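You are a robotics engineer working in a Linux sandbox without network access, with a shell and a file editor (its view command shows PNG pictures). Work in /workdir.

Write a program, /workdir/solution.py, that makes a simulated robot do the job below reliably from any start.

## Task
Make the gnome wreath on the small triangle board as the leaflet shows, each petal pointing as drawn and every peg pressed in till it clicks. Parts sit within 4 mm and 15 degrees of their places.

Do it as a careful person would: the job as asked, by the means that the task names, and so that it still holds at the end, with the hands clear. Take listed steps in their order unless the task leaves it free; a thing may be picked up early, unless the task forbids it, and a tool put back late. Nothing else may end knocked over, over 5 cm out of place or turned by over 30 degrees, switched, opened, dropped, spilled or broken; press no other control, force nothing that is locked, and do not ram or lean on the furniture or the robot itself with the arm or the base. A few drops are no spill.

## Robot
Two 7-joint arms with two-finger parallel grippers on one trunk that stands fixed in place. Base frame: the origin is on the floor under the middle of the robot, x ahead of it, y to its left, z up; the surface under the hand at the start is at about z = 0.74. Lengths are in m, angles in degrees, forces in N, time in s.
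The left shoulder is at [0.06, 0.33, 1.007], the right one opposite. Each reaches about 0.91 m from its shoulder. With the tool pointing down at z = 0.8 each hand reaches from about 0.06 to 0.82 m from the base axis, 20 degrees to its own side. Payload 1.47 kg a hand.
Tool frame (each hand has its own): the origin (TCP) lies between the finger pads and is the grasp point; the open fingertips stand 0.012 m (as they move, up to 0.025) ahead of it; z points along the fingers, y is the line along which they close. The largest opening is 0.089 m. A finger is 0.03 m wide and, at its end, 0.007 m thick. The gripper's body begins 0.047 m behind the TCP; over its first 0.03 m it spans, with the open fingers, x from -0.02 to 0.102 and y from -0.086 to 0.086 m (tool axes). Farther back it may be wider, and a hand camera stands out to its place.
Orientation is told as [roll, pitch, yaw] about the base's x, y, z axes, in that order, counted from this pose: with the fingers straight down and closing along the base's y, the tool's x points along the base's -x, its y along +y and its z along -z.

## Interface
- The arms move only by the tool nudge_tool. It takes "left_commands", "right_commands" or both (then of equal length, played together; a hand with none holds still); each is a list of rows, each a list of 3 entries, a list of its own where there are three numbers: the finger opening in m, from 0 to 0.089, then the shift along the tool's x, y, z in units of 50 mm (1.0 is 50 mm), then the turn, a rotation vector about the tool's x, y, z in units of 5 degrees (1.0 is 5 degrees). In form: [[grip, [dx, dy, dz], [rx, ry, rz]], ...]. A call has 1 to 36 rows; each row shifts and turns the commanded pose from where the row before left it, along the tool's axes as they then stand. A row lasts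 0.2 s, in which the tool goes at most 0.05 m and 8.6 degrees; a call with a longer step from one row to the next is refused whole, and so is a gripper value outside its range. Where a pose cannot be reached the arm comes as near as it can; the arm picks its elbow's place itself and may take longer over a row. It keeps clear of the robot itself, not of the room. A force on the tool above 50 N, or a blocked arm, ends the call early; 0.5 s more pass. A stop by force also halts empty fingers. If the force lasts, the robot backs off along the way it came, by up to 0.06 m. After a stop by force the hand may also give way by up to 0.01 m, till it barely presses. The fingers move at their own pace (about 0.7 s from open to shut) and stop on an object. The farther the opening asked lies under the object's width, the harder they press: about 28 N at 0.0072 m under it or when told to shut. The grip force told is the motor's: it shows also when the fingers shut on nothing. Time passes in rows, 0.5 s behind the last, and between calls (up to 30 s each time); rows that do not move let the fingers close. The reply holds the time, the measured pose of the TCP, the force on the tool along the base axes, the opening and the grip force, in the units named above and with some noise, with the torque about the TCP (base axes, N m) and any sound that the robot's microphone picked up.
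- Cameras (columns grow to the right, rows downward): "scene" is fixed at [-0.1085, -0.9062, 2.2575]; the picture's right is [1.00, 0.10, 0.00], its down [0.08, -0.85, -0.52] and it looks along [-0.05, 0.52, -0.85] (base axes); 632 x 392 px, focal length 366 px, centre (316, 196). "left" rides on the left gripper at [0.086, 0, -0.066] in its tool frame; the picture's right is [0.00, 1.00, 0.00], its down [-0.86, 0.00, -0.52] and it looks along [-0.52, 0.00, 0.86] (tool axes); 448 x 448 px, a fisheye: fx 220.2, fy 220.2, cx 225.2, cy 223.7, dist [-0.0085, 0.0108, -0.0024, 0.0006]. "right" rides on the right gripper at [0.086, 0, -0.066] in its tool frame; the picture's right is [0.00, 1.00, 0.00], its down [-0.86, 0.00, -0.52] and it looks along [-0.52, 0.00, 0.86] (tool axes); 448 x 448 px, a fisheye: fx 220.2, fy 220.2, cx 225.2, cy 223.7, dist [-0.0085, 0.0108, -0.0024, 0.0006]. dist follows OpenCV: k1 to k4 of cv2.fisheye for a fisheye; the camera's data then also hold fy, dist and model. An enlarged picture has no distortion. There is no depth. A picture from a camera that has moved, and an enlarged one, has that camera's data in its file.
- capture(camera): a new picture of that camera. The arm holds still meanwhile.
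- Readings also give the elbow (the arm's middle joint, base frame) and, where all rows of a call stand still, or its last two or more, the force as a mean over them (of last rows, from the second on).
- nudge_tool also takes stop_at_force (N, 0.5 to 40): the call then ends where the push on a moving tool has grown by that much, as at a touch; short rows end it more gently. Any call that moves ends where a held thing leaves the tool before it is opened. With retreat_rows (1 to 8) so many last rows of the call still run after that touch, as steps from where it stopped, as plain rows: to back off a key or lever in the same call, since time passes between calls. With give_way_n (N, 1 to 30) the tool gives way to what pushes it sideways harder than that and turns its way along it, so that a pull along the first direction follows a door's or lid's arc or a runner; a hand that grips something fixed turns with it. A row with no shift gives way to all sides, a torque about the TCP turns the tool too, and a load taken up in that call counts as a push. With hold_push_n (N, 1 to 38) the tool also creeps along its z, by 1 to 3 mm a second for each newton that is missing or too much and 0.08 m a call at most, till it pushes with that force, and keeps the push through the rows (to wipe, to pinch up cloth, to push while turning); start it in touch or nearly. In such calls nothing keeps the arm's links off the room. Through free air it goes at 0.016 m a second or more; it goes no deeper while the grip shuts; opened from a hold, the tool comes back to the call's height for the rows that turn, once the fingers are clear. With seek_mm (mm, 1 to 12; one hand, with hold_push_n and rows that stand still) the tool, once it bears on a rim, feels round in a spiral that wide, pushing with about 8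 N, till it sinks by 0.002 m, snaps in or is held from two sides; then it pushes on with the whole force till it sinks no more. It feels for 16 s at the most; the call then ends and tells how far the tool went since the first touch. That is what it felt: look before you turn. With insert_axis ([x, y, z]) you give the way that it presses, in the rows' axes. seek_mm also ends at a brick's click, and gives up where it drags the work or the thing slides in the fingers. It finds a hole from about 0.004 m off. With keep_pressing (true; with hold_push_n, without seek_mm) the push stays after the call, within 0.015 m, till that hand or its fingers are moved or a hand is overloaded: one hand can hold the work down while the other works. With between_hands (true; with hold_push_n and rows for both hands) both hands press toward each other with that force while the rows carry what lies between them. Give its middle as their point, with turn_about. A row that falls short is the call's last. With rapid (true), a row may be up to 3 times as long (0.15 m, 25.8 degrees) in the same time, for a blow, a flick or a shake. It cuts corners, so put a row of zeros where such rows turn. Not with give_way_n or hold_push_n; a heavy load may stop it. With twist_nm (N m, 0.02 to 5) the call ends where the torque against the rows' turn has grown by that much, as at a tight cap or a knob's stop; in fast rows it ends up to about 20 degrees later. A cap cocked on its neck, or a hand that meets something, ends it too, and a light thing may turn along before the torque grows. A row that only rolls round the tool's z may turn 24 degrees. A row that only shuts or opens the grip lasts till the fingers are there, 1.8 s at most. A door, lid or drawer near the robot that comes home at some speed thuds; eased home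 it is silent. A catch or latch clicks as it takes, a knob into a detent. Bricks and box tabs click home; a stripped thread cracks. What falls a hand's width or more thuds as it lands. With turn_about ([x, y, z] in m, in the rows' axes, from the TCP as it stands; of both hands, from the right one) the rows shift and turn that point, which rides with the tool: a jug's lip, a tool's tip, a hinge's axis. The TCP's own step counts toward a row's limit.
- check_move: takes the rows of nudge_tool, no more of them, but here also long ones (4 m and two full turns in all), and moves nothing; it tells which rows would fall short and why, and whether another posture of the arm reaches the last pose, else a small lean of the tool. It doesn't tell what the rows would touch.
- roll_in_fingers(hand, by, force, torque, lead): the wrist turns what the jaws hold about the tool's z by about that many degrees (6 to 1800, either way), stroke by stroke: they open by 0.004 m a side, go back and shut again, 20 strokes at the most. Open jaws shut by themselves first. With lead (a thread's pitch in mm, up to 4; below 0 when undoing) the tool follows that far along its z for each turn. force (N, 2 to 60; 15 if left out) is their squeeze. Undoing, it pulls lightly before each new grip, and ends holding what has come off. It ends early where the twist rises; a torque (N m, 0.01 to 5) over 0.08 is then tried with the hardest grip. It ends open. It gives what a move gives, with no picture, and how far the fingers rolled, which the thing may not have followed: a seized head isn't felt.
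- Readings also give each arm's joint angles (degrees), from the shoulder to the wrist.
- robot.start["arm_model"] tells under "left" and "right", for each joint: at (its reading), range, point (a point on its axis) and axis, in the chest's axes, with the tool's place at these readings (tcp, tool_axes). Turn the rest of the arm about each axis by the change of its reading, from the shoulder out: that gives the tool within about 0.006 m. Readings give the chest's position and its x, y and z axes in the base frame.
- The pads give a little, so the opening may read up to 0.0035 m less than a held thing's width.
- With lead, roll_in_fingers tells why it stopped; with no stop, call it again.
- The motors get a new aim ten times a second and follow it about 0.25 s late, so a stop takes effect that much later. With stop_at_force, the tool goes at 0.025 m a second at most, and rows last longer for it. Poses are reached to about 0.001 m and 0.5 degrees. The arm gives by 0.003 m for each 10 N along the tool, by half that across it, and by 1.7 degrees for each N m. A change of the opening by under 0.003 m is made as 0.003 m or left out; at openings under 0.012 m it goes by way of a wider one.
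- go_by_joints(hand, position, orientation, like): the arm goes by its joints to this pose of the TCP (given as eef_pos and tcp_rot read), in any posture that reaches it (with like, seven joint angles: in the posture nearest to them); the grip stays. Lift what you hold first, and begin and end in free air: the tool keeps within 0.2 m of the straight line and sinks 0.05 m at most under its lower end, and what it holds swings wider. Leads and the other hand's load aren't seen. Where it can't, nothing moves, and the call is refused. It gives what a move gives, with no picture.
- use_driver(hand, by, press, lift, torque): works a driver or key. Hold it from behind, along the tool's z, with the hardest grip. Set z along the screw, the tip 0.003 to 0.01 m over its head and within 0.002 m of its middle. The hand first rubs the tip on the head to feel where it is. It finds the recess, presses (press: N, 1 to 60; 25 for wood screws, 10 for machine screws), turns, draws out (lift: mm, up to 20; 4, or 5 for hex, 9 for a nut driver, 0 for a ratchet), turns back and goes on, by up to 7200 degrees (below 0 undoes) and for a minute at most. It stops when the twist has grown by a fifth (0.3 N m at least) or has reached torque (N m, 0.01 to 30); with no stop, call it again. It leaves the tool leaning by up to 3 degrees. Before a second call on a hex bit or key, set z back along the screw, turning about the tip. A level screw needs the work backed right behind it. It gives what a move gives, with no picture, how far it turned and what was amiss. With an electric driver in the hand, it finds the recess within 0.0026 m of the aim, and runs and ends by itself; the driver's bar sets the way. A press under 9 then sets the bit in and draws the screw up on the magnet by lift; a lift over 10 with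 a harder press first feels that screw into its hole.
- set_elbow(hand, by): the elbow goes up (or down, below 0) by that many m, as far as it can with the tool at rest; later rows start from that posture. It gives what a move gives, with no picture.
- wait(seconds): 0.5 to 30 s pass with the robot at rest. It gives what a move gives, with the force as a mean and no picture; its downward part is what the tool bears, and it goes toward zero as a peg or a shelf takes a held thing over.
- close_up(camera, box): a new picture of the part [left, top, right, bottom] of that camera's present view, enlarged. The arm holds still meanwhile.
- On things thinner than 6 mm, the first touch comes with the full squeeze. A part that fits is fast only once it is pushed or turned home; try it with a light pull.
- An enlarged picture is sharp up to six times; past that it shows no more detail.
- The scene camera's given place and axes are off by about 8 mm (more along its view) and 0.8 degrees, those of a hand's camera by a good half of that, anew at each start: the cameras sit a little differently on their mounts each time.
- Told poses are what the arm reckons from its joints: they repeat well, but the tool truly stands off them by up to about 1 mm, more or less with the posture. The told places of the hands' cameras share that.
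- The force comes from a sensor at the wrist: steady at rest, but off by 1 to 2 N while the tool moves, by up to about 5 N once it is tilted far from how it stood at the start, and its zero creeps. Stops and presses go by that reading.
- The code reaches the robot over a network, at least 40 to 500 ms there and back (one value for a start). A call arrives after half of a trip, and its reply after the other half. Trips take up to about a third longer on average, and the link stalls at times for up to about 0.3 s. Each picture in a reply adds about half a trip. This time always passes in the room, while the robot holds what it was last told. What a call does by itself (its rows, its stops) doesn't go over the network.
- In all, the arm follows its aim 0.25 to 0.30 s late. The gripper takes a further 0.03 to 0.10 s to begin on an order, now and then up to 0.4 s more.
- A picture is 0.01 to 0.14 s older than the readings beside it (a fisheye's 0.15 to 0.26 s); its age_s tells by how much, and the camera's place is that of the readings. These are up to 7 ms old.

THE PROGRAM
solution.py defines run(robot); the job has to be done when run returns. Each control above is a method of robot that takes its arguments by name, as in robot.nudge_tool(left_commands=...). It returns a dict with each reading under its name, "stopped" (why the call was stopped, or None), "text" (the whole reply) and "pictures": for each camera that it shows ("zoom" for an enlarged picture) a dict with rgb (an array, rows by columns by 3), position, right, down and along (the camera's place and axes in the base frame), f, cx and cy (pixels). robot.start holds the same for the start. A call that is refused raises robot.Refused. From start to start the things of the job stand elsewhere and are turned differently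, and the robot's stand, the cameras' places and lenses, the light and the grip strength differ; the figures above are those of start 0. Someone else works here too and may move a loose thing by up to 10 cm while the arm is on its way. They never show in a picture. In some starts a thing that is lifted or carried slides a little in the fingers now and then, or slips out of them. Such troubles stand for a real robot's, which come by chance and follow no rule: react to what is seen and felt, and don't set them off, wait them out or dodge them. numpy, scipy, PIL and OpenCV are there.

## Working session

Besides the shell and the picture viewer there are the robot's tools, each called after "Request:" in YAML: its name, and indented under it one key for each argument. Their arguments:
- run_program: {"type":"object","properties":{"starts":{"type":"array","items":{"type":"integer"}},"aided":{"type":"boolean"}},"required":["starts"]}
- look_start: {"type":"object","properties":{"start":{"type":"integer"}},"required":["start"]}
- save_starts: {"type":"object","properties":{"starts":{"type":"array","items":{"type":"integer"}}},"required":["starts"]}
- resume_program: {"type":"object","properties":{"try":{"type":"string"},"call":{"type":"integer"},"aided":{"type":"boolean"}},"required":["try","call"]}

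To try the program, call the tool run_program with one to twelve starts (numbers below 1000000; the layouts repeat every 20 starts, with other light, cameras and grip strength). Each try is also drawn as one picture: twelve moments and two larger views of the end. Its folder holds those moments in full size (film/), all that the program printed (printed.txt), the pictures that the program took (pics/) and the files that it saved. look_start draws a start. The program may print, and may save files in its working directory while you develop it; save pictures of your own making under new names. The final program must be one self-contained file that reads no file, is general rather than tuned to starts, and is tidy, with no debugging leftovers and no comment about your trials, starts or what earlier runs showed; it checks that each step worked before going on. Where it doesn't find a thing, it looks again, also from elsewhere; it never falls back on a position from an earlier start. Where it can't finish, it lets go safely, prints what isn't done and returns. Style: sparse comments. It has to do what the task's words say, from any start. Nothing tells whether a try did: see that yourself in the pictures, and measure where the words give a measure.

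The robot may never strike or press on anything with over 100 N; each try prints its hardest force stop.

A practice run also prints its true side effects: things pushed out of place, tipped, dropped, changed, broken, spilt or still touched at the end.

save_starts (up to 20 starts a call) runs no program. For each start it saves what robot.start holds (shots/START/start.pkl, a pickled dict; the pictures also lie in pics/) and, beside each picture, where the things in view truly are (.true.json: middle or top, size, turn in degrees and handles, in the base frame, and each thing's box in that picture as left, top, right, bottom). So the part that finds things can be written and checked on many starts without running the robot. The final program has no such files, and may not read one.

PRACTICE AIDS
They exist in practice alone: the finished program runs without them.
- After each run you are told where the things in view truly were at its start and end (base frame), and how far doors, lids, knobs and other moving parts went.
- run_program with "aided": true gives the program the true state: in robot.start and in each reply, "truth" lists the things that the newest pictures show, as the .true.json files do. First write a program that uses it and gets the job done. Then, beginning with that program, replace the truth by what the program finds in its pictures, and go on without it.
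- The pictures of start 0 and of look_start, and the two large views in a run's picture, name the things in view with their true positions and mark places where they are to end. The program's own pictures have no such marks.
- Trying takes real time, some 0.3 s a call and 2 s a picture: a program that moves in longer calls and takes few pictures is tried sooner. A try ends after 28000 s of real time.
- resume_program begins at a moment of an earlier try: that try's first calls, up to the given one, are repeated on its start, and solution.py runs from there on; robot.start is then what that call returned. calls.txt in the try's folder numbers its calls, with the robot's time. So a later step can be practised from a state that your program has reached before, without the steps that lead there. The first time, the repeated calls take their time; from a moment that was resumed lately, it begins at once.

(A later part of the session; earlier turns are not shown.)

```bash
cd /workdir && cat src/l_job.py
```

```text
# ---------------------------------------------------------------- the job

# A pinched part slides along the fingers and turns about their closing line; a clasped one turns any way.
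PINCHED, CLASPED = (1, 0.02, 1, 0.005, 1, 0.02, 0.5), (1, 0.08, 1, 1, 1, 1, 0.5)


def fit_in_hand(part, grasp, width, views):
    """The part's pose in the tool's frame, from pictures in that frame."""
    chance, swing = np.random.default_rng(0), 0.012 / part.solid.radius
    share = 1 if part.kind == 'snowflake' else np.clip((width - 2 * MM) / grasp.width, 0.58, 1)

    def fit_near(T, freedom, count):
        solid = part.solid.squashed(inv(T), share)
        upsets = chance.normal(0, [0.006, 0.006, 0.005, swing / 2, swing, swing], (count, 6)) * freedom[:6]
        starts = [T] + [shift(PINCH) @ twist(upset) @ shift(-PINCH) @ T for upset in upsets]
        return best_fit(solid, starts, views, [], freedom=freedom, pivot=PINCH, chance=0.33)

    fit = fit_near(inv(grasp.G), PINCHED, 50)
    if part.kind in BALLS or fit.score < 0.6:
        changes = [np.eye(4)] if part.from_rack and part.kind not in BALLS else look_alikes(part.kind)
        others = [fit_near(fit.T @ change, CLASPED, 130 // len(changes) if k else 80) for k, change in enumerate(changes)]
        other = max(others, key=lambda other: other.merit)
        if other.merit > fit.merit + (0.5 if part.kind in BALLS else 0.25 * abs(fit.merit)):
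            return other
    return fit


class Job:
    def __init__(self, robot):
        self.hands = Hands(robot)
        self.scene = None
        self.doubts, self.searched, self.failures = [], [], []

    # ---- moving about

    def travel(self, arm, goal, rest=0):
        """Goes up, across and down to the goal."""
        arm.raise_elbow()
        if arm.is_twisted and not arm.part and goal is not arm.rest:
            self.make_way(arm)
        level = self.scene.headroom(arm, [arm.aim] + arm.path(arm.aim, goal))
        stops = [arm.aim] + [arm.over(T, level) for T in (arm.aim, goal)] + [goal]
        legs = [arm.path(start, end) for start, end in zip(stops, stops[1:]) if not np.allclose(start, end, atol=1e-4)]
        if not (arm.play(sum(legs, []) + [goal] * rest) and arm.is_at(goal, 0.025, 6 * DEG)):
            raise Setback(f"the {arm.side} hand didn't get where it was sent")

    def make_way(self, arm):
        if not arm.is_at(arm.rest, 0.02):
            self.travel(arm, arm.rest)
        arm.park()

    def feel_in(self, arm, goal, last, short=0.0):
        """Goes to the goal, the last stretch by touch, or at least to so far short of it."""
        arm.move(shift(unit(arm.aim[:3, 3] - goal[:3, 3]) * last) @ goal, step=0.025)
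        arm.move(goal, step=0.005, stop_at_force=8)
        if not any(arm.is_at(goal @ shift(-back * Z), 4 * MM, 4 * DEG) for back in (0, short)):
            raise Setback(f'the {arm.side} hand met something on its way in')

    # ---- finding things

    def get_bearings(self):
        board = find_board(self.hands)
        views, boards = [], []
        for arm in self.hands:
            arm.other.park()
            slanted, upright = slanted_views(arm, board[:3, 3]), scan_side(arm, board)
            boards.append(calibrate(arm, slanted + upright, board))
            views += upright
        self.scene = Scene(pose(boards[0][:3, :3], np.mean(boards, axis=0)[:3, 3]))
        self.take_stock(views)

    def take_stock(self, views):
        scene = self.scene
        scene.parts = scene.having('placed', 'held')
        scene.check_holders(views)
        self.doubts = scene.search(views, apply(scene.kit, [0.07, 0, 0]), np.array([0.29, 0.56]))

    def survey(self):
        views = []
        for arm in self.hands:
            self.make_way(arm.other)
            self.make_way(arm)
            views += scan_side(arm, self.scene.kit)
        self.scene.follow_board(from_above(views, self.scene.board[:3, 3]), 0.11)
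        self.take_stock(views)
        self.doubts += [(kind, apply(self.scene.kit, [x, y, TABLE])) for x in (0.27, -0.1, 0.08)
                        for y in (-0.45, -0.27, -0.09, 0.09, 0.27, 0.45) for kind in self.scene.wanting()]
        self.searched = []
        self.scene.strictness = max(0.85 * self.scene.strictness, 0.6)

    def circle(self, spot, radius):
        arm = self.hands.left if spot[1] > 0 else self.hands.right
        arm = arm.other if arm.part else arm
        self.make_way(arm.other)
        if arm.is_twisted:
            self.make_way(arm)
        arm.opening = FULL_OPEN
        ring = arm.ring(np.r_[spot[:2], self.scene.headroom(arm, arm.ring(spot))])
        self.travel(arm, ring[0])
        views = []
        for tool in ring:
            arm.raise_elbow()
            arm.move(tool, rest=2)
            views.append(arm.look(spot, radius))
        self.scene.follow_board(views)
        return views

    def look_for(self, spot, radius):
        """Searches round the spot for the missing parts."""
        self.searched.append(spot)
        views = self.circle(spot, radius)
        self.doubts = self.scene.search(views, spot, radius * np.ones(2))[:1] + self.doubts

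    def follow_doubt(self):
        """Searches the likeliest new spot for a missing part; tells whether there was such a spot."""
        for kind, spot in self.doubts:
            if kind in self.scene.wanting() and all(np.linalg.norm((spot - old)[:2]) > 0.05 for old in self.searched):
                self.look_for(spot, 0.11)
                return True
        return False

    def examine(self, part):
        """Looks at the part from all round, or for it if it is gone."""
        scene = self.scene
        if part.state != 'dropped':
            views = self.circle(part.middle, part.solid.radius + 0.03)
            fit, sure = scene.refit(part.kind, [part.T], views, part)
            if sure:
                change = inv(part.T) @ fit.T
                if np.linalg.norm(change[:3, 3]) > 5 * MM or angle(change[:3, 2], Z) > 10 * DEG:
                    part.state = 'loose'
                part.T, part.examined = fit.T, True
                return
        known, self.searched = len(scene.parts), []
        scene.parts.remove(part)
        self.look_for(part.middle, 0.14)
        if len(scene.parts) < known and part.state == 'dropped':
            self.survey()

    def locate_board(self, arm, place):
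        """Finds the board under the hovering hand, from beside the place where the load hides the holes."""
        hover, found = arm.aim, False
        for aside in (0, 0.06, -0.06):
            if aside:
                arm.move(hover @ shift(aside * Y), rest=2)
            view = arm.look(apply(self.scene.board, place[:3, 3] / 2), 0.16)
            arm.part.T = arm.T @ inv(arm.grasp.G)
            found = found or self.scene.follow_board([view], 0.02)
            if self.scene.sight_holes(view, place):
                found = True
                break
        if not found:
            self.survey()
            raise Setback("the board isn't where it was")
        if aside:
            arm.move(hover)

    # ---- handling parts

    def fetch(self, planner, parts):
        """Takes the next action toward holding one of the parts, or toward making room to grasp it."""
        choice = planner.pick(parts)[1]
        for other in self.scene.having('loose'):
            if choice is None and other not in parts and self.scene.gap_to(other, [(parts[0].kind, parts[0].T)]) < 0.03:
                choice = Planner(self.hands, self.scene, other.kind).pick([other])[1]
        part, arm, grasp, tool = choice or (parts[0], None, None, None)
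        if not part.examined:
            self.examine(part)
        elif grasp is None or (len(part.misses) > 5 and part.state == 'loose'):
            self.drag(part)
        else:
            self.pick(part, arm, grasp, inv(part.T) @ tool)

    def pick(self, part, arm, grasp, G):
        self.make_way(arm.other)
        part.misses.append(grasp.G)
        arm.opening = grasp.opening
        self.travel(arm, part.T @ G @ shift(-0.07 * Z), rest=2)
        part.examined = False
        self.last_look(arm, part)
        way, clicks = self.scene.way_out(part)[0], self.hands.clicks
        self.feel_in(arm, part.T @ G, 0.03, 4 * MM)
        self.grip(arm, part, grasp, part.T @ grasp.G)
        for step in (0.025 * way, 0.025 * way):
            part.clicked = self.hands.clicks > clicks
            if part.clicked or not arm.move(shift(step) @ arm.aim, step=0.005, stop_at_force=12):
                part.state, part.T = 'loose', arm.T @ inv(arm.grasp.G)
                part.misses.append(grasp.G)
                self.let_go(arm)
                raise Setback(f'the {part.kind} is caught on something')

    def last_look(self, arm, part):
        view, things = arm.look(part.middle, part.solid.radius + 0.02), self.scene.things(part.middle, 0.1, part)
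        fit = track(part.solid, part.T, [view], things, freedom=LEVEL)
        if fit.score < EVIDENCE[part.kind][0] / max(len(part.misses), 1.4) ** 0.5:
            raise Setback(f"the {part.kind} isn't where it was")
        if part.state == 'racked':
            self.scene.move_kit((fit.T - part.T)[:3, 3] / 2)
        part.T = fit.T

    def grip(self, arm, part, grasp, tool):
        arm.set_opening(0)
        if not max(0.3 * grasp.width - MM, 0.5 * MM) < arm.width < grasp.width + 5 * MM:
            part.empty_grips += arm.width < 3 * MM and part.state != 'held'
            arm.set_opening(grasp.opening)
            raise Setback(f"the fingers didn't close on the {part.kind} as meant")
        offset = apply(inv(tool) @ arm.T, PINCH) - PINCH
        arm.part, arm.grasp = part, grasp._replace(G=grasp.G @ shift(offset * [1, 0, 1]))
        part.from_rack &= part.state != 'loose'
        part.state, part.examined, part.empty_grips, part.tamps, part.tries = 'held', False, 0, 0, 0
        part.misses.pop()

    def let_go(self, arm):
        arm.part = None
        arm.set_opening(max(arm.width, arm.grasp.width) + 11 * MM)
        arm.back_off(0.06)

    def drag(self, part):
        """Draws a part that can't be grasped a little way along, under the shut fingers."""
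        if part.state == 'racked':
            raise Setback(f'no grasp fits the {part.kind}')
        things, chance = self.scene.things(part.middle, 0.1, part), np.random.default_rng(self.hands.calls)
        way = min((0.04 * heading(yaw) for yaw in chance.uniform(0, 2 * np.pi, 6)),
                  key=lambda way: max(self.scene.overlap(part.solid, shift(way * share) @ part.T, things) for share in (0.5, 1)))
        points = apply(part.T, part.solid.skin)
        top = points[np.argmax(points[:, 2] - 0.5 * np.linalg.norm(points - part.middle, axis=1))]
        arm, tool = self.fingertips_on(top, np.arctan2(way[1], way[0]))
        part.state, part.examined, part.misses = 'loose', False, []
        self.travel(arm, shift(0.04 * Z) @ tool)
        arm.touch_down(shift(-0.02 * Z) @ tool)
        arm.bear_down(3)
        arm.move(shift(way) @ arm.aim, step=0.005, stop_at_force=8)
        arm.back_off(0.05)

    def fingertips_on(self, point, yaw):
        """The free arm and its upright pose that best put the shut fingertips on the point."""
        options = [(arm, pose(tool_rotation(yaw + turn), point + fingertip(0) * Z)) for arm in self.hands for turn in (0, np.pi)]
        arm, tool = min(options, key=lambda option: option[0].strain(option[1]) + np.linalg.norm(option[0].T[:3, 3] - point))
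        self.make_way(arm.other)
        arm.opening = 0.0
        return arm, tool

    def set_down(self, arm):
        part = arm.part
        tool = Planner(self.hands, self.scene, part.kind).free_spot(arm)
        self.make_way(arm.other)
        self.travel(arm, shift(Z * 2 * part.solid.radius) @ tool)
        arm.move(tool, step=0.005, stop_at_force=4)
        part.state, part.T, part.examined = 'loose', arm.T @ inv(arm.grasp.G), False
        self.let_go(arm)

    def show(self, holder):
        """The other hand's pictures of the held part from three sides, in the holder's frame."""
        looker, solid = holder.other, holder.part.solid
        shown = [pose(tool_rotation(holder.sign * yaw * DEG, -holder.sign * 55 * DEG * X), self.scene.meeting_point)
                 for yaw in (55, 115, 175)]
        shown = [shift(self.scene.headroom(holder, shown) * Z) @ T for T in shown]
        shown = shown[::-1] if holder.q[6] > -60 * DEG else shown
        self.travel(holder, shown[0])
        looker.opening = FULL_OPEN
        self.travel(looker, looker.facing(apply(shown[0], 0.025 * Z), looker.sign * 90 * DEG, 0.17 + solid.radius,
                                          15 * DEG, -looker.sign * 60 * DEG * X), rest=2)
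        views = []
        for T in shown:
            if views:
                holder.raise_elbow()
                holder.move(T, rest=2)
            middle = apply(holder.T @ inv(holder.grasp.G), solid.middle)
            views.append(looker.look(middle, solid.radius + 0.025).relative_to(holder.T))
        self.make_way(looker)
        return views

    def inspect(self, holder):
        """Measures how the part sits in the fingers; tells whether it was made out."""
        part = holder.part
        fit = fit_in_hand(part, holder.grasp, holder.width, self.show(holder))
        part.examined = fit.score > EVIDENCE[part.kind][0]
        if part.examined:
            holder.grasp = holder.grasp._replace(G=inv(fit.T))
        return part.examined

    def hand_over(self, giver, grasp, T):
        taker, part = giver.other, giver.part
        self.travel(giver, T @ giver.grasp.G, rest=1)
        tool = giver.T @ inv(giver.grasp.G) @ grasp.G
        part.misses.append(grasp.G)
        part.examined = False
        taker.opening = grasp.opening
        self.travel(taker, tool @ shift(-0.17 * Z))
        try:
            self.feel_in(taker, tool, 0.04)
            self.grip(taker, part, grasp, tool)
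        except Setback:
            taker.back_off(0.17)
            self.make_way(taker)
            raise
        self.let_go(giver)
        giver.back_off(0.1)
        self.make_way(giver)

    def press(self, arm, place, tool):
        """Presses the held part in at its place and lets go of it."""
        scene, part = self.scene, arm.part
        G, clicks = inv(scene.board) @ tool, self.hands.clicks
        part.examined = False
        self.failures.append(arm)
        self.travel(arm, HOVER @ scene.board @ G, rest=2)
        self.locate_board(arm, place)
        goal, most = scene.board @ G, 38 if arm.grasp.firm else 6

        def is_on_rim():
            return self.hands.clicks == clicks and (arm.T - goal)[2, 3] > 6 * MM

        arm.move(shift(0.03 * Z) @ goal, step=0.025)
        arm.push_home(goal, most)
        if is_on_rim() and (arm.T - goal)[2, 3] < PEG + 5 * MM:
            arm.play([arm.aim] * 3, hold_push_n=10, seek_mm=5, insert_axis=(-goal[2, :3]).tolist())
            if self.hands.clicks == clicks and not is_on_rim():
                arm.push_home(shift((arm.T - goal)[:3, 3] * [1, 1, 0]) @ goal, most)
        if is_on_rim():
            raise Setback(f"the {part.kind} didn't find its hole")
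        part.state, part.T = 'loose', shift((arm.T - goal)[:3, 3] * [1, 1, 0]) @ scene.board @ place
        self.let_go(arm)
        if self.hands.clicks > clicks or self.tamp(part):
            scene.settle(part, place)

    def tamp(self, part):
        """Pushes a part that stands in its hole down with the shut fingers; tells whether it clicked."""
        clicks, top = self.hands.clicks, TOPS[part.kind] * MM
        part.examined = False
        part.tamps += 1
        for x in (0, -0.04, 0.04) if part.kind == 'brim' else (0,):
            if self.hands.clicks == clicks:
                arm, tool = self.fingertips_on(apply(part.T, [x, 0, top]), np.arctan2(part.T[1, 1], part.T[0, 1]))
                G = inv(part.T) @ tool
                self.travel(arm, shift(0.06 * Z) @ tool, rest=2)
                self.last_look(arm, part)
                arm.move(shift(0.025 * Z) @ part.T @ G, step=0.025)
                arm.push_home(part.T @ G)
                arm.back_off(0.05)
        return self.hands.clicks > clicks

    # ---- the order of things

    def in_the_way(self, kind, place, gap=0.012):
        return [part for part in self.scene.having('loose') if self.scene.gap_to(part, [(kind, self.scene.board @ place)]) < gap]

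    def carry_on(self, holder, kind, place):
        """Takes the next action with a held part."""
        part = holder.part
        part.tries += 1
        if part.kind == kind and part.tries < 6 and not self.in_the_way(kind, place) and (part.examined or self.inspect(holder)):
            planner = Planner(self.hands, self.scene, kind, place, self.failures)
            cost, tool = planner.seating(holder, holder.grasp)
            anew = starting_anew(holder.grasp) + 3
            choice = planner.hand_over(holder, min(cost - 2, anew))
            if choice is not None:
                return self.hand_over(holder, *choice)
            if cost < anew:
                return self.press(holder, place, tool)
        return self.set_down(holder)

    def advance(self, kind, place):
        """Takes the next action toward filling this place."""
        scene = self.scene
        for arm in self.hands:
            if arm.part:
                return self.carry_on(arm, kind, place)
        for part in scene.having('dropped'):
            return self.examine(part)
        if len(self.searched) < 4 and self.follow_doubt():
            return None
        for part in scene.having('loose'):
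            if part.kind == kind and part.examined and part.tamps < 3 and sits(part, scene.board @ place):
                if self.tamp(part) or (part.clicked and part.tamps > 1):
                    scene.settle(part, place)
                return None
        planner = Planner(self.hands, scene, kind, place, self.failures)
        blocking = self.in_the_way(kind, place, 0.012 if planner.seat_is_free() else 0.04)
        for part in sorted(blocking, key=lambda part: part.kind == kind):
            return self.fetch(planner if part.kind == kind else Planner(self.hands, scene, part.kind), [part])
        parts = [part for part in scene.having('racked', 'loose') if part.kind == kind]
        return self.fetch(planner, parts) if parts else self.follow_doubt() or self.survey()

    def recover(self):
        """Notes what was dropped or never there, and gets the hands clear of the things."""
        scene = self.scene
        for arm in self.hands:
            if arm.part and arm.width < 0.5 * MM:
                part, arm.part = arm.part, None
                part.state, part.T = 'dropped', shift(np.r_[arm.T[:2, 3], scene.table + 0.02] - part.solid.middle)
        for part in scene.having('loose'):
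            if part.empty_grips > 2:
                scene.parts.remove(part)
                scene.phantoms.append(part.middle)
        for arm in self.hands:
            if arm.T[2, 3] < scene.table + 0.11:
                arm.move(shift(0.05 * (Z if arm.part else -arm.aim[:3, 2])) @ arm.aim, step=0.01)

    def mend(self):
        """Sees to the parts that were heard to pop out again."""
        scene, hands = self.scene, self.hands

        def missing():
            return len(scene.having('placed')) - hands.caught

        if any(arm.part for arm in hands):
            return
        if missing() > 0:
            views = self.circle(hands.last_pop, 0.13)
            near = sorted(scene.having('placed'), key=lambda part: np.linalg.norm((part.T[:3, 3] - hands.last_pop)[:2]))[:3]
            for part in near:
                things = scene.things(part.middle, 0.1, part)
                fit = track(part.solid, part.T, views, things)
                stands = sits(part, fit.T) and (part.tamps > 1 or scene.confirms(part.kind, fit, views, things, 0.7))
                if missing() > 0 and not stands:
                    part.state, part.examined, part.tamps = 'loose', False, 0
            for part in near:
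                if missing() > 0 and part.state == 'placed':
                    T, part.state = part.T, 'loose'
                    self.tamp(part)
                    part.state, part.T = 'placed', T
        hands.caught = len(scene.having('placed'))

    def fill(self, kind, place):
        self.failures, self.scene.strictness = [], 1.0
        for _ in range(60):
            try:
                self.recover()
                self.mend()
                if self.scene.is_filled(place):
                    return
                self.advance(kind, place)
            except Setback as setback:
                print(f'{setback}; trying again')
        raise Setback(f'too many tries at a {kind}')

    def build(self):
        self.get_bearings()
        for _ in range(2 * len(PLACES)):
            for kind, places in self.scene.vacancies()[:1]:
                self.fill(kind, min(places, key=lambda place: len(self.in_the_way(kind, place))))

    def wind_up(self):
        """Puts down what is still held and takes the hands out of the way."""
        self.recover()
        for arm in self.hands:
            if arm.part:
                self.set_down(arm)
            self.make_way(arm)


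def run(robot):
    job = Job(robot)
    try:
        job.build()
    except Setback as setback:
        print(f'Giving up: {setback}.')
    if job.scene:
        try:
            job.wind_up()
        except Setback as setback:
            print(f'The hands may not be clear: {setback}.')
    left = job.scene.vacancies() if job.scene else STEPS
    print('Not pressed in: ' + ', '.join(f'{len(places)} x {kind}' for kind, places in left) if left else 'The wreath is done.')
```

```bash
cd /workdir && cat src/i_scene.py src/j_grasps.py
```

```text
# ---------------------------------------------------------------- the model of the table

def turned(axis, degrees, about):
    return [shift(about) @ pose(rot(axis * turn * DEG)) @ shift(-about) for turn in degrees]


def look_alikes(kind):
    """Changes of pose that leave the part's outline much the same."""
    if 'petal' in kind:
        middle = (LEAF_ROOT + LEAF_TIP) / 2 * MM
        return [end @ roll for end in turned(LEAF_NORMAL, (0, 180), middle)
                for roll in turned(LEAF_AXIS, range(0, 360, 60), middle)]
    if kind == 'brim':
        return [shift(X * along) @ roll for roll in turned(X, range(0, 360, 90), Z * 0.0175)
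                for along in (0, -0.008, 0.008)]
    if kind == 'snowflake':
        return [flip @ spin for flip in turned(X, (0, 180), Z * 0.002)
                for spin in turned(Z, (0, 20, 40), Z * 0.002)]
    middle = SOLIDS[kind].pieces[0].mean(0)
    return [shift(middle) @ pose(rot(between(Z, way))) @ shift(-middle) for way in np.vstack([Z, directions(120)])]


class Part:
    """A part and what is known of it. Its state is 'racked', 'loose', 'held', 'dropped' or 'placed'."""

    def __init__(self, kind, T, state):
        self.kind, self.solid, self.T, self.state = kind, SOLIDS[kind], T, state
        self.examined = self.from_rack = state == 'racked'
        self.misses, self.clicked = [], False
        self.empty_grips = self.tamps = self.tries = 0

    @property
    def middle(self):
        return apply(self.T, self.solid.middle)


def sits(part, seat):
    """Whether the part stands in its hole as it should at this seat, pressed home or not."""
    off = inv(seat) @ part.T
    turn = min(np.linalg.norm(rotvec(off @ spin)) for spin in spins(part.kind))
    return np.linalg.norm(off[:2, 3]) < 4 * MM and abs(off[2, 3]) < 7 * MM and turn < 13 * DEG


class Scene:
    def __init__(self, board):
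        self.kit = self.board = board
        self.table = board[2, 3] + TABLE
        self.parts = []
        self.leaflet = []
        self.clutter = np.zeros((0, 3))
        self.phantoms = []
        self.strictness = 1.0

    def having(self, *states):
        return [part for part in self.parts if part.state in states]

    def is_filled(self, place):
        return any(np.linalg.norm((part.T - self.board @ place)[:3, 3]) < MM for part in self.having('placed'))

    def vacancies(self):
        """The unfinished steps with their empty places."""
        steps = [(kind, [place for place in places if not self.is_filled(place)]) for kind, places in STEPS]
        return [(kind, places) for kind, places in steps if places]

    def things(self, near, reach=0.2, without=None):
        """The solids with their poses that lie near a point."""
        parts = [part for part in self.parts if part is not without and part.state not in ('held', 'dropped')
                 and np.linalg.norm(part.middle - near) < reach + part.solid.radius]
        return [(RACKS, self.kit), (BOARD, self.board)] + self.leaflet + [(part.solid, part.T) for part in parts]

    def follow_board(self, views, reach=0.0):
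        """Finds the board anew, since it lies loose on the tray; tells whether it was made out."""
        screens = [(part.solid, part.T) for part in self.parts if part.state != 'dropped']
        fit = track(BOARD, self.board, views, screens, (8, 5, 3, 2), LEVEL)
        if fit.score < 0.5 and reach:
            offsets = np.arange(-reach, reach + MM, 0.01)
            fit = best_fit(BOARD, [shift([x, y, 0]) @ self.board for x in offsets for y in offsets], views, screens, freedom=LEVEL)
        if fit.score > 0.5:
            self.move_board(fit.T)
        return fit.score > 0.5

    def sight_holes(self, view, place):
        """Sets the board onto its open holes, above all those near the place; tells whether they fix that place."""
        target = apply(self.board, place[:3, 3])
        on_brim = [apply(part.T, TOPS['brim'] * MM * Z) for part in self.having('placed') if part.kind == 'brim']
        holes = np.vstack([apply(self.board, HOLES)] + on_brim)
        screens = [(part.solid, part.T) for part in self.parts if part.state != 'dropped']
        holes = holes[in_sight(view, holes + 2 * MM * Z, screens)]
        dots = holes_seen(view, target)
        J, misses = [np.diag([0.2, 0.2, 0.046])], [np.zeros(3)]
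        trust = 0
        for hole in holes if len(dots) else []:
            miss = min(view.on_level(dots, hole[2]) - hole, key=np.linalg.norm)
            weight = 1 / (1 + np.sum((hole - target) ** 2) / 0.08 ** 2)
            if np.linalg.norm(miss) < 6 * MM:
                J.append(weight ** 0.5 * np.c_[np.eye(2), np.cross(Z, hole - target)[:2]])
                misses.append(weight ** 0.5 * miss[:2])
                trust += weight
        x, y, turn = np.linalg.lstsq(np.vstack(J), np.concatenate(misses), rcond=None)[0]
        self.move_board(pose(rot(Z * turn), target + [x, y, 0]) @ shift(-target) @ self.board)
        return trust > 0.75

    def move_board(self, T):
        for part in self.having('placed'):
            part.T = T @ inv(self.board) @ part.T
        self.board = T

    def settle(self, part, place):
        part.state, part.T, part.clicked = 'placed', self.board @ place, True

    def move_kit(self, offset):
        self.kit = shift(offset) @ self.kit
        for part in self.having('racked'):
            part.T = shift(offset) @ part.T

    def wreath(self):
        return [(kind, self.board @ place) for kind, place in PLACES]

    def gap_to(self, part, others):
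        """How far, seen from above, the part lies from parts of these kinds and poses."""
        cover = np.vstack([apply(T, SOLIDS[kind].skin[::4]) for kind, T in others])
        return cKDTree(cover[:, :2]).query(apply(part.T, part.solid.skin[::4])[:, :2])[0].min()

    def rise_over(self, points):
        """How far these points have to rise to pass over all things."""
        tops = [apply(part.T, part.solid.corners)[:, 2].max() for part in self.having('racked', 'loose', 'placed')]
        rise = max(tops + [self.table + 0.06]) + 0.02 - points[:, 2].min()
        while any(solid.distance(apply(inv(T), points + rise * Z)).min() < 0.03 for solid, T in self.leaflet):
            rise += 0.01
        return rise

    def headroom(self, arm, tools):
        """The height at which the hand may take these poses. A load is carried as low as it can be."""
        level = self.rise_over(np.vstack([apply(T, arm.bulk) - T[2, 3] * Z for T in tools]))
        return level if arm.part else max(level, self.table + 0.17)

    @property
    def meeting_point(self):
        """Where the hands meet: over the tray and well away from the table's edge."""
        return np.array([min(self.kit[0, 3] + 0.06, 0.56), self.kit[1, 3] + 0.07, 0])

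    def overlap(self, solid, T, things):
        """How deep the solid would reach into the table or the things, but for pegs in holes."""
        points = apply(T, solid.skin[::3])
        holes = np.vstack([apply(self.kit, HOLDER_HOLES), apply(self.board, HOLES)])
        points = points[cKDTree(holes[:, :2]).query(points[:, :2])[0] > 5 * MM]
        return max([self.table - points[:, 2].min()] + [-other.distance(apply(inv(U), points)).min() for other, U in things])

    def way_out(self, part):
        """The direction in which the part is best lifted, and whether it catches even so."""
        things = self.things(part.middle, 0.1, part)
        ways = [Z] + [unit(heading(yaw * DEG) + rise * Z) for rise in (1, 0.4) for yaw in range(0, 360, 45)]
        depths = []
        for way in ways:
            depths.append(max(self.overlap(part.solid, shift(way * far) @ part.T, things) for far in (0.015, 0.03, 0.045)))
            if depths[-1] < 2 * MM or part.state == 'racked':
                return way, False
        return ways[np.argmin(depths)], True

    def confirms(self, kind, fit, views, things, strictness=1.0):
        least_score, least_colour = np.array(EVIDENCE[kind]) * self.strictness * strictness
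        outlined = fit.score > least_score or (kind == 'white petal' and fit.trace > 0.51)
        return outlined and colour_share(kind, fit.T, views, things) > least_colour

    def check_holders(self, views):
        for kind, place in HOLDERS:
            part = Part(kind, self.kit @ place, 'racked')
            seen, things = from_above(views, part.middle), self.things(part.middle, 0.05)
            fit = track(part.solid, part.T, seen, things, (3, 2, 1.5), LEVEL)
            if self.confirms(kind, fit, seen, things) and np.linalg.norm(fit.T[:3, 3] - part.T[:3, 3]) < 3 * MM:
                part.T = fit.T
                self.parts.append(part)

    def find_leaflet(self, cloud):
        """Looks for a broad slope behind the tray and fills the space under it."""
        behind = cloud[apply(inv(self.kit), cloud)[:, 0] > 0.18] - self.table * Z
        best = np.zeros((0, 3)), 0, 0, 0
        for yaw in np.arange(-45, 46) * DEG:
            for slope in np.arange(35, 71, 5) * DEG:
                foot = behind @ (heading(yaw) - Z / np.tan(slope))
                bins = np.round(foot / 0.004)
                values, counts = np.unique(bins[behind[:, 2] > 0.012], return_counts=True)
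                if len(counts) and counts.max() > best[1]:
                    best = behind[np.abs(bins - values[counts.argmax()]) <= 1], counts.max(), yaw, slope
        points, count, yaw, slope = best
        if count > 100:
            points = points @ rot(Z * yaw) / MM
            foot = np.median(points[:, 0] - points[:, 2] / np.tan(slope))
            high = clumps(points[points[:, 2] > np.percentile(points[:, 2], 60)], 60, 1)[0][:, 1]
            sides = high.min() - 5, high.max() + 5
            wedge = np.vstack([box((foot - 4, foot + 400), sides, [0]), box([foot + 240 / np.tan(slope)], sides, [244])])
            self.leaflet = [(Solid(wedge), pose(rot(Z * yaw), self.table * Z))]

    def unexplained(self, cloud, things):
        for solid, T in things:
            near = np.linalg.norm(cloud - apply(T, solid.middle), axis=1) < solid.radius + 0.01
            near[near] = solid.distance(apply(inv(T), cloud[near])) < (2.5 if solid in (RACKS, BOARD) else 4) * MM
            cloud = cloud[~near]
        return cloud

    def refit(self, kind, starts, views, without=None):
        """The best fit among these poses and the look-alikes of the best, and whether it convinces."""
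        solid = SOLIDS[kind]
        things = self.things(apply(starts[0], solid.middle), 0.12, without)

        def penalty(T):
            return 2 * max(self.overlap(solid, T, things) / MM - 3, 0)

        fit = best_fit(solid, starts, views, things, penalty)
        if fit.score < 0.7 * EVIDENCE[kind][0]:
            return fit, False
        fit = best_fit(solid, [fit.T @ change for change in look_alikes(kind)], views, things, penalty)
        spots = [apply(T, other.middle) for other, T in things] + self.phantoms
        taken = np.linalg.norm(spots - apply(fit.T, solid.middle), axis=1).min() < 6 * MM
        return fit, self.confirms(kind, fit, views, things, 0.85 if without else 1) and penalty(fit.T) < 5 and not taken

    def wanting(self):
        """The kinds of which fewer parts are known than the job takes."""
        return [kind for kind in SOLIDS
                if sum(part.kind == kind for part in self.parts) < sum(entry[0] == kind for entry in PLACES)]

    def search(self, views, middle, span):
        """Adds the loose parts that the pictures show within span of the middle; returns doubtful spots."""
        cloud = edge_cloud(views, middle[:2] - span, middle[:2] + span, self.table, 1.25 * MM)
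        cloud = cloud[cloud[:, 2] > self.table + 2.5 * MM]
        if not self.leaflet:
            self.find_leaflet(cloud)
        cloud = self.unexplained(cloud, self.things(middle, 1))
        doubts = []
        for kind in self.wanting():
            solid, coloured = SOLIDS[kind], beside_colour(kind, cloud, views)
            queue = clumps(coloured, 7 * MM, 30)
            while queue:
                clump = queue.pop(0)
                nearby = coloured[cKDTree(clump).query(coloured)[0] < solid.radius]
                starts = distinct(solid, guesses(solid, nearby, clump, self.table), 8)
                fit, sure = self.refit(kind, starts, from_above(views, clump.mean(0)))
                spot = apply(fit.T, solid.middle)
                if np.any(np.abs(spot - middle)[:2] > span) or len(from_above(views, spot)) < 3:
                    continue
                if sure:
                    self.parts.append(Part(kind, fit.T, 'loose'))
                    cloud, coloured, *queue = (self.unexplained(points, [(solid, fit.T)])
                                               for points in [cloud, coloured, clump] + queue)
                    queue = [points for points in queue if len(points) >= 30]
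                else:
                    doubts.append((fit.score * colour_share(kind, fit.T, from_above(views, spot), []), kind, spot))
        kept = np.any(np.abs(self.clutter[:, :2] - middle[:2]) > span, axis=1)
        self.clutter = np.vstack([self.clutter[kept]] + clumps(cloud, 5 * MM, 60))
        return [(kind, spot) for _, kind, spot in sorted(doubts, key=lambda doubt: -doubt[0])]


# ---------------------------------------------------------------- grasps

# G is the tool's pose in the part's frame. Passes counts the hand-overs before it can be pressed in.
# A part pivots under a hard push unless the grasp is firm.
Grasp = namedtuple('Grasp', 'G width opening depth passes cost firm')

BALLS = ('nose', 'pompom')
SYMMETRY = {'brim': 2, 'snowflake': 6, 'nose': 24, 'pompom': 24}


def spins(kind):
    return turned(Z, np.linspace(0, 360, SYMMETRY.get(kind, 1), endpoint=False), 0 * Z)


PINCH = 0.018 * Z

# Tilts of a grasp that the closing fingers take out again, and shallower reaches, with their costs.
SKEWS = list(zip(turned(X, (0, -16, 16, -32, 32), PINCH), (0, 1.2, 1.2, 4, 4)))
SHORTFALLS = [(0, 0), (3.5 * MM, 2), (7 * MM, 5)]


def variants(part, grasp):
    """Tool poses that give much the same grasp of the part, with their costs."""
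    loose = part.state == 'loose'
    return [(part.T @ grasp.G @ skew @ shift(-back * Z), cost + extra)
            for skew, cost in SKEWS[:1 if part.kind in BALLS else 5 if loose else 3]
            for back, extra in SHORTFALLS[:3 if loose else 1] if back <= grasp.depth]


def grips(point, approach, closing, depth, width, passes, cost, firm=True):
    """Grasps whose fingertips reach depth past the point, either way round, opened wide or just enough."""
    origin = np.array(point) * MM + approach * (depth * MM - fingertip(width * MM))
    return [Grasp(pose(np.array([np.cross(side, approach), side, approach]).T, origin),
                  width * MM, (width + play) * MM, depth * MM, passes, cost + extra, firm)
            for side in (closing, -closing) for play, extra in ((16, 0), (9, 1))]


def peg_grips():
    return [grasp for turn in range(0, 180, 45) for grasp in grips((0, 0, -1.5), Z, heading(turn * DEG), 0, 6, 1, 7)]


def on_leaf(along):
    return LEAF_ROOT + along * (LEAF_TIP - LEAF_ROOT)


def petal_grips():
    found = peg_grips() + grips((2.5, 0, 14), -Z, Y, 8, 25, 0, 3, firm=False)
    for x, pitch, cost in ((-4.5, 0, 0), (-4.5, 20, 1), (-3, 40, 2)):
        found += grips((x, 0, 14), rot(-Y * pitch * DEG) @ -Z, Y, 8, 17, 0, cost)
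    for pitch in (70, 100, 130, 155, 180, 205, 225):
        found += grips((-1, 0, 6), rot(-Y * pitch * DEG) @ -Z, Y, 6, 17, 2, 0)
    for turn in range(-30, 211, 20):
        for along, depth, cost in ((0.55, 10, 0), (0.55, 4, 1.5), (0.4, 9, 1), (0.68, 8, 0.7)):
            found += grips(on_leaf(along), rot(LEAF_NORMAL * turn * DEG) @ Y, LEAF_NORMAL, depth, 11, 1,
                           cost + 2 * (abs(turn - 90) > 100))
    for pitch in (0, -20, 20):
        for face, passes in ((1, 1), (-1, 2)):
            found += grips(on_leaf(0.5), rot(Y * pitch * DEG) @ LEAF_NORMAL * face, Y, 4, 43, passes, 7 + abs(pitch) / 20)
    return found


def ball_grips(radius, height):
    found = []
    for pitch in range(0, 166, 15):
        approach = rot(Y * pitch * DEG) @ -Z
        for roll in (0, -35, 35) if pitch else (0,):
            for depth, cost in ((10, 0), (6, 0.7)):
                found += grips(height * Z, approach, rot(approach * roll * DEG) @ Y, depth, 2 * radius,
                               int(pitch > 60), cost + abs(roll) / 35)
    return found


def brim_grips():
    found = []
    for x in (0, -35, 35, -65, 65):
        for pitch in (0, -25, 25):
            cost, R = abs(x) / 40 + abs(pitch) / 25, rot(Y * pitch * DEG)
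            found += grips((x, 0, 17.5), R @ -Z, Y, 7, 31, int(abs(x) > 40), cost)
            found += grips((x, 0, 17.5), R @ Z, Y, 7, 31, 1, cost)
            if abs(x) != 35:
                found += grips((x, 0, 17.5), rot(Z * pitch * DEG) @ Y, Z, 7, 35, 1, cost)
    return found


def snowflake_grips():
    knob = [grasp for turn in (0, 30) for grasp in grips((0, 0, 5.5), -Z, heading(turn * DEG), 0, 14.6, 0, 0)]
    return knob + peg_grips() + grips((0, 0, 2.2), Z, X, 1.5, 44, 1, 1) + grips((0, 11, 2.2), -Y, Z, 0, 4, 2, 0)


GRASPS = {'white petal': petal_grips(), 'red petal': petal_grips(), 'brim': brim_grips(),
          'nose': ball_grips(20.8, 20.5), 'pompom': ball_grips(19.4, 24), 'snowflake': snowflake_grips()}
```

```bash
cd /workdir && cat src/k_plan.py src/e_track.py
```

```text
# ---------------------------------------------------------------- planning
# A cost of one is a small drawback; an infinite cost rules a choice out.

PASS_COST = 4.0
HOVER = shift(0.08 * Z)


def cheapest(options, rate, limit=np.inf):
    """The best of some (least cost, option) pairs under the limit, given a slow rating of what else each costs."""
    best = limit, None
    for least, option in sorted(options, key=lambda pair: pair[0]):
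        if least >= best[0]:
            break
        extra, choice = rate(option, best[0] - least)
        if least + extra < best[0]:
            best = least + extra, choice
    return best


def sparse(points, middle):
    """All the points close to the middle, and ever fewer farther out."""
    chance = np.random.default_rng(0).random(len(points))
    return points[chance * ((points - middle) ** 2).sum(1) ** 1.5 < 0.055 ** 3]


def crowding(tool, widths, points, least=-2.5):
    """The cost of how close the hand comes to the points."""
    gap = min(gripper(width).distance(apply(inv(tool), points)).min() for width in widths) / MM
    return np.inf if gap < least else 0.6 * max(4 - gap, 0) + 2 * max(0.5 - gap, 0)


def tilt(tool):
    return angle(tool[:3, 2], -Z)


def clash(kind, given, width, taken):
    """The cost of how close two hands on one part come. Balls are too small for two."""
    if kind in BALLS or angle(given.G[:3, 2], taken.G[:3, 2]) < 65 * DEG:
        return np.inf
    holding, opened = (sparse(apply(given.G, gripper(w).skin), SOLIDS[kind].middle) for w in (width, given.width + 10 * MM))
    shut = 0.6 * taken.width
    return max(crowding(taken.G, [taken.opening, shut], holding, least=0.5), crowding(taken.G, [shut], opened, least=0))


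@lru_cache(maxsize=None)
def usual_clash(kind, first, second):
    given, taken = GRASPS[kind][first], GRASPS[kind][second]
    return min(clash(kind, given, 0.7 * given.width, taken._replace(G=spin @ taken.G)) for spin in spins(kind))


def starting_anew(grasp):
    """The cost of setting the part down and picking it up again."""
    return 13 + tilt(grasp.G) / (45 * DEG)


class Planner:
    """Plans for a part of this kind that is to fill the place, or with no place only to be moved."""

    def __init__(self, hands, scene, kind, place=None, failures=()):
        self.hands, self.scene, self.kind, self.failures = hands, scene, kind, failures
        self.seat = None if place is None else scene.board @ place
        self.onward = lru_cache(maxsize=None)(self.cost_onward)

    @cached_property
    def around_seat(self):
        return self.surroundings(self.seat[:3, 3])

    def surroundings(self, middle, without=None):
        table = np.mgrid[-0.25:0.25:0.004, -0.25:0.25:0.004, 0:1].reshape(3, -1).T + [*middle[:2], self.scene.table]
        skins = [apply(T, solid.skin) for solid, T in self.scene.things(middle, 0.2, without)]
        return sparse(np.vstack([table] + skins), middle)

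    def seating(self, arm, grasp):
        """The cost of pressing the part in from this grasp, and the tool's pose for it."""
        if grasp.passes or tilt(self.seat @ grasp.G) > 62 * DEG:
            return np.inf, None

        def rate(tool, limit):
            sunk = shift(-4 * MM * Z) @ tool if self.kind in BALLS else tool
            cost = crowding(sunk, (grasp.width, grasp.width + 9 * MM), self.around_seat, least=-1)
            if cost < limit:
                cost += max(arm.strain(tool), arm.strain(HOVER @ tool))
            return cost + self.failures.count(arm) ** 2, tool

        return cheapest([((tilt(self.seat @ grasp.G) / (30 * DEG)) ** 2 + 0.5 * (k > 0), self.seat @ spin @ grasp.G)
                         for k, spin in enumerate(spins(self.kind))], rate)

    def cost_onward(self, arm, index, passes=2):
        """What follows once the arm has this grasp costs so much more than its least count of hand-overs."""
        if self.seat is None:
            return 0
        grasps = GRASPS[self.kind]

        def rate(taken, limit):
            cost = self.onward(arm.other, taken, passes - 1)
            return cost + (usual_clash(self.kind, index, taken) if cost < limit else 0), None

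        options = [(PASS_COST * (1 + taken.passes) + taken.cost, k) for k, taken in enumerate(grasps) if taken.passes < passes]
        limit = min(self.seating(arm, grasps[index])[0], starting_anew(grasps[index]))
        return cheapest([] if self.kind in BALLS else options, rate, limit)[0] - PASS_COST * grasps[index].passes

    def seat_is_free(self):
        return any(self.onward(arm, k, 0) < 10 for k, grasp in enumerate(GRASPS[self.kind]) if not grasp.passes for arm in self.hands)

    def rank(self, part, parts):
        """Loose parts go first, above all from the wreath's room, unless racked ones hem them in."""
        if part.state == 'racked':
            return 0
        racked = [(other.kind, other.T) for other in parts if other.state == 'racked']
        if self.scene.gap_to(part, self.scene.wreath()) < 0.02:
            return -20 - 2 * part.examined
        return (6 if racked and self.scene.gap_to(part, racked) < 0.03 else -14) - 2 * part.examined

    def choices(self, part):
        """All grasps of the part with their least costs; those that failed before cost more."""
        for index, grasp in enumerate(GRASPS[self.kind]):
            for spin in spins(self.kind):
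                G = spin @ grasp.G
                doubt = sum(2.5 * np.exp(-np.abs(G - miss).sum()) + 0.5 * (G[:3, 2] @ miss[:3, 2] > 0.9) for miss in part.misses)
                yield grasp.cost + doubt + PASS_COST * grasp.passes, index, grasp._replace(G=G)

    def pick(self, parts):
        """The best part to take, with the arm, the grasp and the tool's pose."""
        options, around = [], {}
        for part in parts:
            rank = self.rank(part, parts)
            for cost, index, grasp in self.choices(part):
                for tool, extra in variants(part, grasp):
                    for arm in self.hands if tilt(tool) < 62 * DEG else []:
                        across_body = max(-arm.sign * part.middle[1], -arm.sign * (tool[1, 3] - 0.2 * tool[1, 2]), 0)
                        options.append((rank + cost + extra + (tilt(tool) / (35 * DEG)) ** 2 + across_body * (5 + 30 * across_body),
                                        (part, arm, index, grasp, tool)))

        def rate(option, limit):
            part, arm, index, grasp, tool = option
            if part not in around:
                way, catches = self.scene.way_out(part)
                around[part] = self.surroundings(part.middle, part), 5.0 * catches + 2 * (way[2] < 1)
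            points, cost = around[part]
            cost += crowding(tool, (grasp.width, grasp.opening), points)
            if cost < limit:
                hand = gripper(grasp.opening)
                cost += 0.6 * min(hand.distance(apply(inv(tool) @ part.T, part.solid.skin)).min() / MM, 0) ** 2
                cost += min(0.02 * (hand.distance(apply(inv(tool), self.scene.clutter)) < 0).sum(), 3)
                cost += max(arm.strain(tool), arm.strain(tool @ shift(-0.07 * Z)))
            if cost < limit:
                cost += self.onward(arm, index)
            return cost, (part, arm, grasp, tool)

        return cheapest(options, rate)

    def free_spot(self, arm):
        """A tool pose at the table's height, clear of all things and of the places to be filled."""
        scene = self.scene
        things = [(BOARD, scene.board)] + scene.leaflet + [(part.solid, part.T) for part in scene.parts if part is not arm.part]
        things += [(SOLIDS[kind], T) for kind, T in scene.wreath()]
        taken = cKDTree(np.vstack([scene.clutter] + [apply(T, solid.skin) for solid, T in things])[:, :2])
        spots = [(0.23, y) for y in np.arange(-0.45, 0.46, 0.03)] + [(x, y) for x in (-0.115, 0.115) for y in (0.07, 0.1, 0.13)]
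        R = tool_rotation(arm.sign * 90 * DEG)
        if self.kind in BALLS:
            lowering = between(-R @ arm.grasp.G[2, :3], -Z)
            R = rot(unit(lowering) * np.clip(np.linalg.norm(lowering) - 55 * DEG, 0, 35 * DEG)) @ R
        tools = [pose(R, apply(scene.kit, [x, y, TABLE]) + 0.025 * Z) for x, y in spots]
        return cheapest([(100 * max(0.1 - taken.query(tool[:2, 3])[0], 0), tool) for tool in tools],
                        lambda tool, limit: (arm.strain(HOVER @ tool), tool))[1]

    def meeting(self, giver, given, taken):
        """The cost and the part's pose at which both arms hold it with ease."""
        solid, apart = SOLIDS[self.kind], unit(given.G[:3, 2] - taken.G[:3, 2]) * giver.sign
        along = unit(np.cross(apart, np.cross(given.G[:3, 2] + taken.G[:3, 2] + 1e-3 * given.G[:3, 0], apart)))
        level = np.array([np.cross(apart, along), -apart, -along])

        hands = np.vstack([apply(grasp.G @ shift(-back * Z), gripper(grasp.opening).corners)
                           for grasp in (given, taken) for back in (0, 0.17)] + [solid.corners])

        def rate(T, limit):
            rise = self.scene.rise_over(apply(T, hands))
            T = shift(rise * Z) @ T
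            cost = 10 * (rise - self.scene.table - 0.14) + giver.strain(T @ given.G)
            for back in (0, 0.15):
                cost += giver.other.strain(T @ taken.G @ shift(-back * Z)) / 2 if cost < limit else 0
            return cost, T

        poses = [pose(rot(Z * yaw * DEG) @ rot(Y * pitch * DEG) @ level, self.scene.meeting_point) @ shift(-solid.middle)
                 for pitch in range(0, 360, 30) for yaw in (0, -25, 25)]
        return cheapest([(sum((tilt(T @ grasp.G) / (90 * DEG)) ** 4 / 2 for grasp in (given, taken)) + 0.3 * (k % 3 > 0), T)
                         for k, T in enumerate(poses)], rate)

    def hand_over(self, giver, limit):
        """The other arm's best grasp of the part that the giver holds, and the part's pose for it."""
        def rate(option, limit):
            index, grasp = option
            cost = clash(self.kind, giver.grasp, giver.width, grasp)
            if cost < limit:
                cost += self.onward(giver.other, index)
            if cost >= limit:
                return np.inf, None
            strain, T = self.meeting(giver, giver.grasp, grasp)
            return cost + strain, (grasp, T)

        return cheapest([(PASS_COST + cost, (index, grasp)) for cost, index, grasp in self.choices(giver.part)], rate, limit)[1]


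# ---------------------------------------------------------------- fitting a shape to pictures

def in_sight(view, points, screens):
    """Which points the picture shows, past the hands and the screens (pairs of solid and pose)."""
    seen = view.holds(view.project(points), 3)
    way = np.linalg.norm(points - view.eye, axis=1)
    for solid, T in [(gripper(width), T) for T, width in view.hands] + screens:
        back = inv(T)
        seen &= solid.entry(apply(back, view.eye), apply(back, points)) > 1 - 1.5 * MM / way
    return seen


def nearest_edges(view, points, normals, contrasts, span):
    """How far along each normal the likeliest edge lies, and how strong it is."""
    pixel = np.median(np.linalg.norm(view.project(points + MM * normals) - view.project(points), axis=1))
    step = max(0.7 / pixel, 0.35) * MM
    marks = np.arange(-int(span / step) - 2, int(span / step) + 3) * step
    along = np.cross(normals, unit(points - view.eye))[:, None] * np.array([[-2], [0], [2]]) * step
    light = view.sample(view.light, (points[:, None] + along)[:, :, None] + normals[:, None, None] * marks[:, None])
    tones = light / light.mean((1, 2), keepdims=True) @ TONES
    change = np.gradient(tones.mean(1), axis=1)
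    rise = np.maximum(-np.einsum('ijk,ik->ij', change, contrasts), 0) + 0.35 * np.linalg.norm(change, axis=-1)
    rise -= np.linalg.norm(tones[:, 2] - tones[:, 0], axis=-1) / 8
    rise *= 0.5 * MM / step
    before, here, after = rise[:, :-2], rise[:, 1:-1], rise[:, 2:]
    peaks = np.where((here >= before) & (here > after), np.maximum(here - 0.005, 0), 0)
    best = np.arange(len(points)), (peaks * np.exp(-(marks[1:-1] / span) ** 2)).argmax(1)
    fine = (after - before)[best] / np.maximum(2 * (2 * here - before - after)[best], 1e-6)
    return marks[1:-1][best[1]] + step * np.clip(fine, -1, 1), peaks[best]


def outline_edges(solid, T, views, screens, span, swell, sway):
    found, spacing = [np.zeros((0, 9))], max(solid.radius / 25, 1.5 * MM)
    for view in views:
        right = view.T[:3, 0]
        points, normals, contrasts = solid.outline(apply(inv(T), view.eye), spacing)
        points, normals = apply(T, points + swell * normals) + sway * right, normals @ T[:3, :3].T
        seen = in_sight(view, points + MM * normals, screens)
        if seen.any():
            offsets, strength = nearest_edges(view, points[seen], normals[seen], contrasts[seen], span)
            found.append(np.c_[points[seen], normals[seen], normals[seen] @ right, offsets, strength])
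    found = np.vstack(found)
    return found[:, :3], found[:, 3:6], *found[:, 6:].T


# How freely a fit may shift along x, y, z, turn about them, and sway.
ANY_WAY, LEVEL = (1, 1, 1, 1, 1, 1, 0), (1, 1, 0, 0, 0, 1, 0)
Fit = namedtuple('Fit', 'T score trace merit')


def track(solid, T, views, screens, spans=(4, 3, 2, 1.5), freedom=ANY_WAY, pivot=None, chance=0.2):
    """The pose near T whose outline lies on the pictures' edges, with the share of it that does.

    The trace is that share with faint edges counted too, and the merit counts the matches beyond
    those expected by chance. Two more unknowns are fitted: the sway, a sideways error of the
    camera's place, and how far blur makes the outline swell.
    """
    stiffness = np.diag(np.r_[np.repeat([0.3, 3e-5, 0.3], [3, 3, 1]) / (np.square(freedom) + 1e-8), 10])
    pivot, total = apply(T, solid.middle) if pivot is None else pivot, np.zeros(8)
    for span in np.array(spans) * MM:
        points, normals, sideways, offsets, strength = outline_edges(solid, T, views, screens, span, total[7], total[6])
        if len(points) < 12:
            return Fit(T, 0.0, 0.0, -np.inf)
        J = np.c_[normals, np.cross(points - pivot - total[:3], normals), sideways, np.ones(len(points))]
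        step, clear = np.zeros(8), strength / (strength + 0.03)
        for softness in (1, 0.5, 0.3, 0.25):
            weights = clear / (1 + ((offsets - J @ step) / (softness * span)) ** 2) ** 2
            step = np.linalg.solve(J.T * weights @ J + stiffness, J.T * weights @ offsets - stiffness @ total)
        near = np.exp(-((offsets - J @ step) / MM) ** 2)
        T = shift(pivot + total[:3]) @ twist(step) @ shift(-pivot - total[:3]) @ T
        total += step
    return Fit(T, np.mean(near * clear), np.mean(near * strength / (strength + 0.008)), np.sum(near * clear - chance) / len(views))


def best_fit(solid, starts, views, screens, penalty=lambda T: 0, **limits):
    """Tracks from many starts and drops the worse ones round by round."""
    for spans in ((5, 3.5), (3, 2), (3, 2, 1.5)):
        fits = [track(solid, T, views, screens, spans, **limits) for T in starts]
        fits.sort(key=lambda fit: penalty(fit.T) - fit.merit)
        starts = [fit.T for fit in fits[:max(len(fits) // 4, 3)]]
    return fits[0]
```

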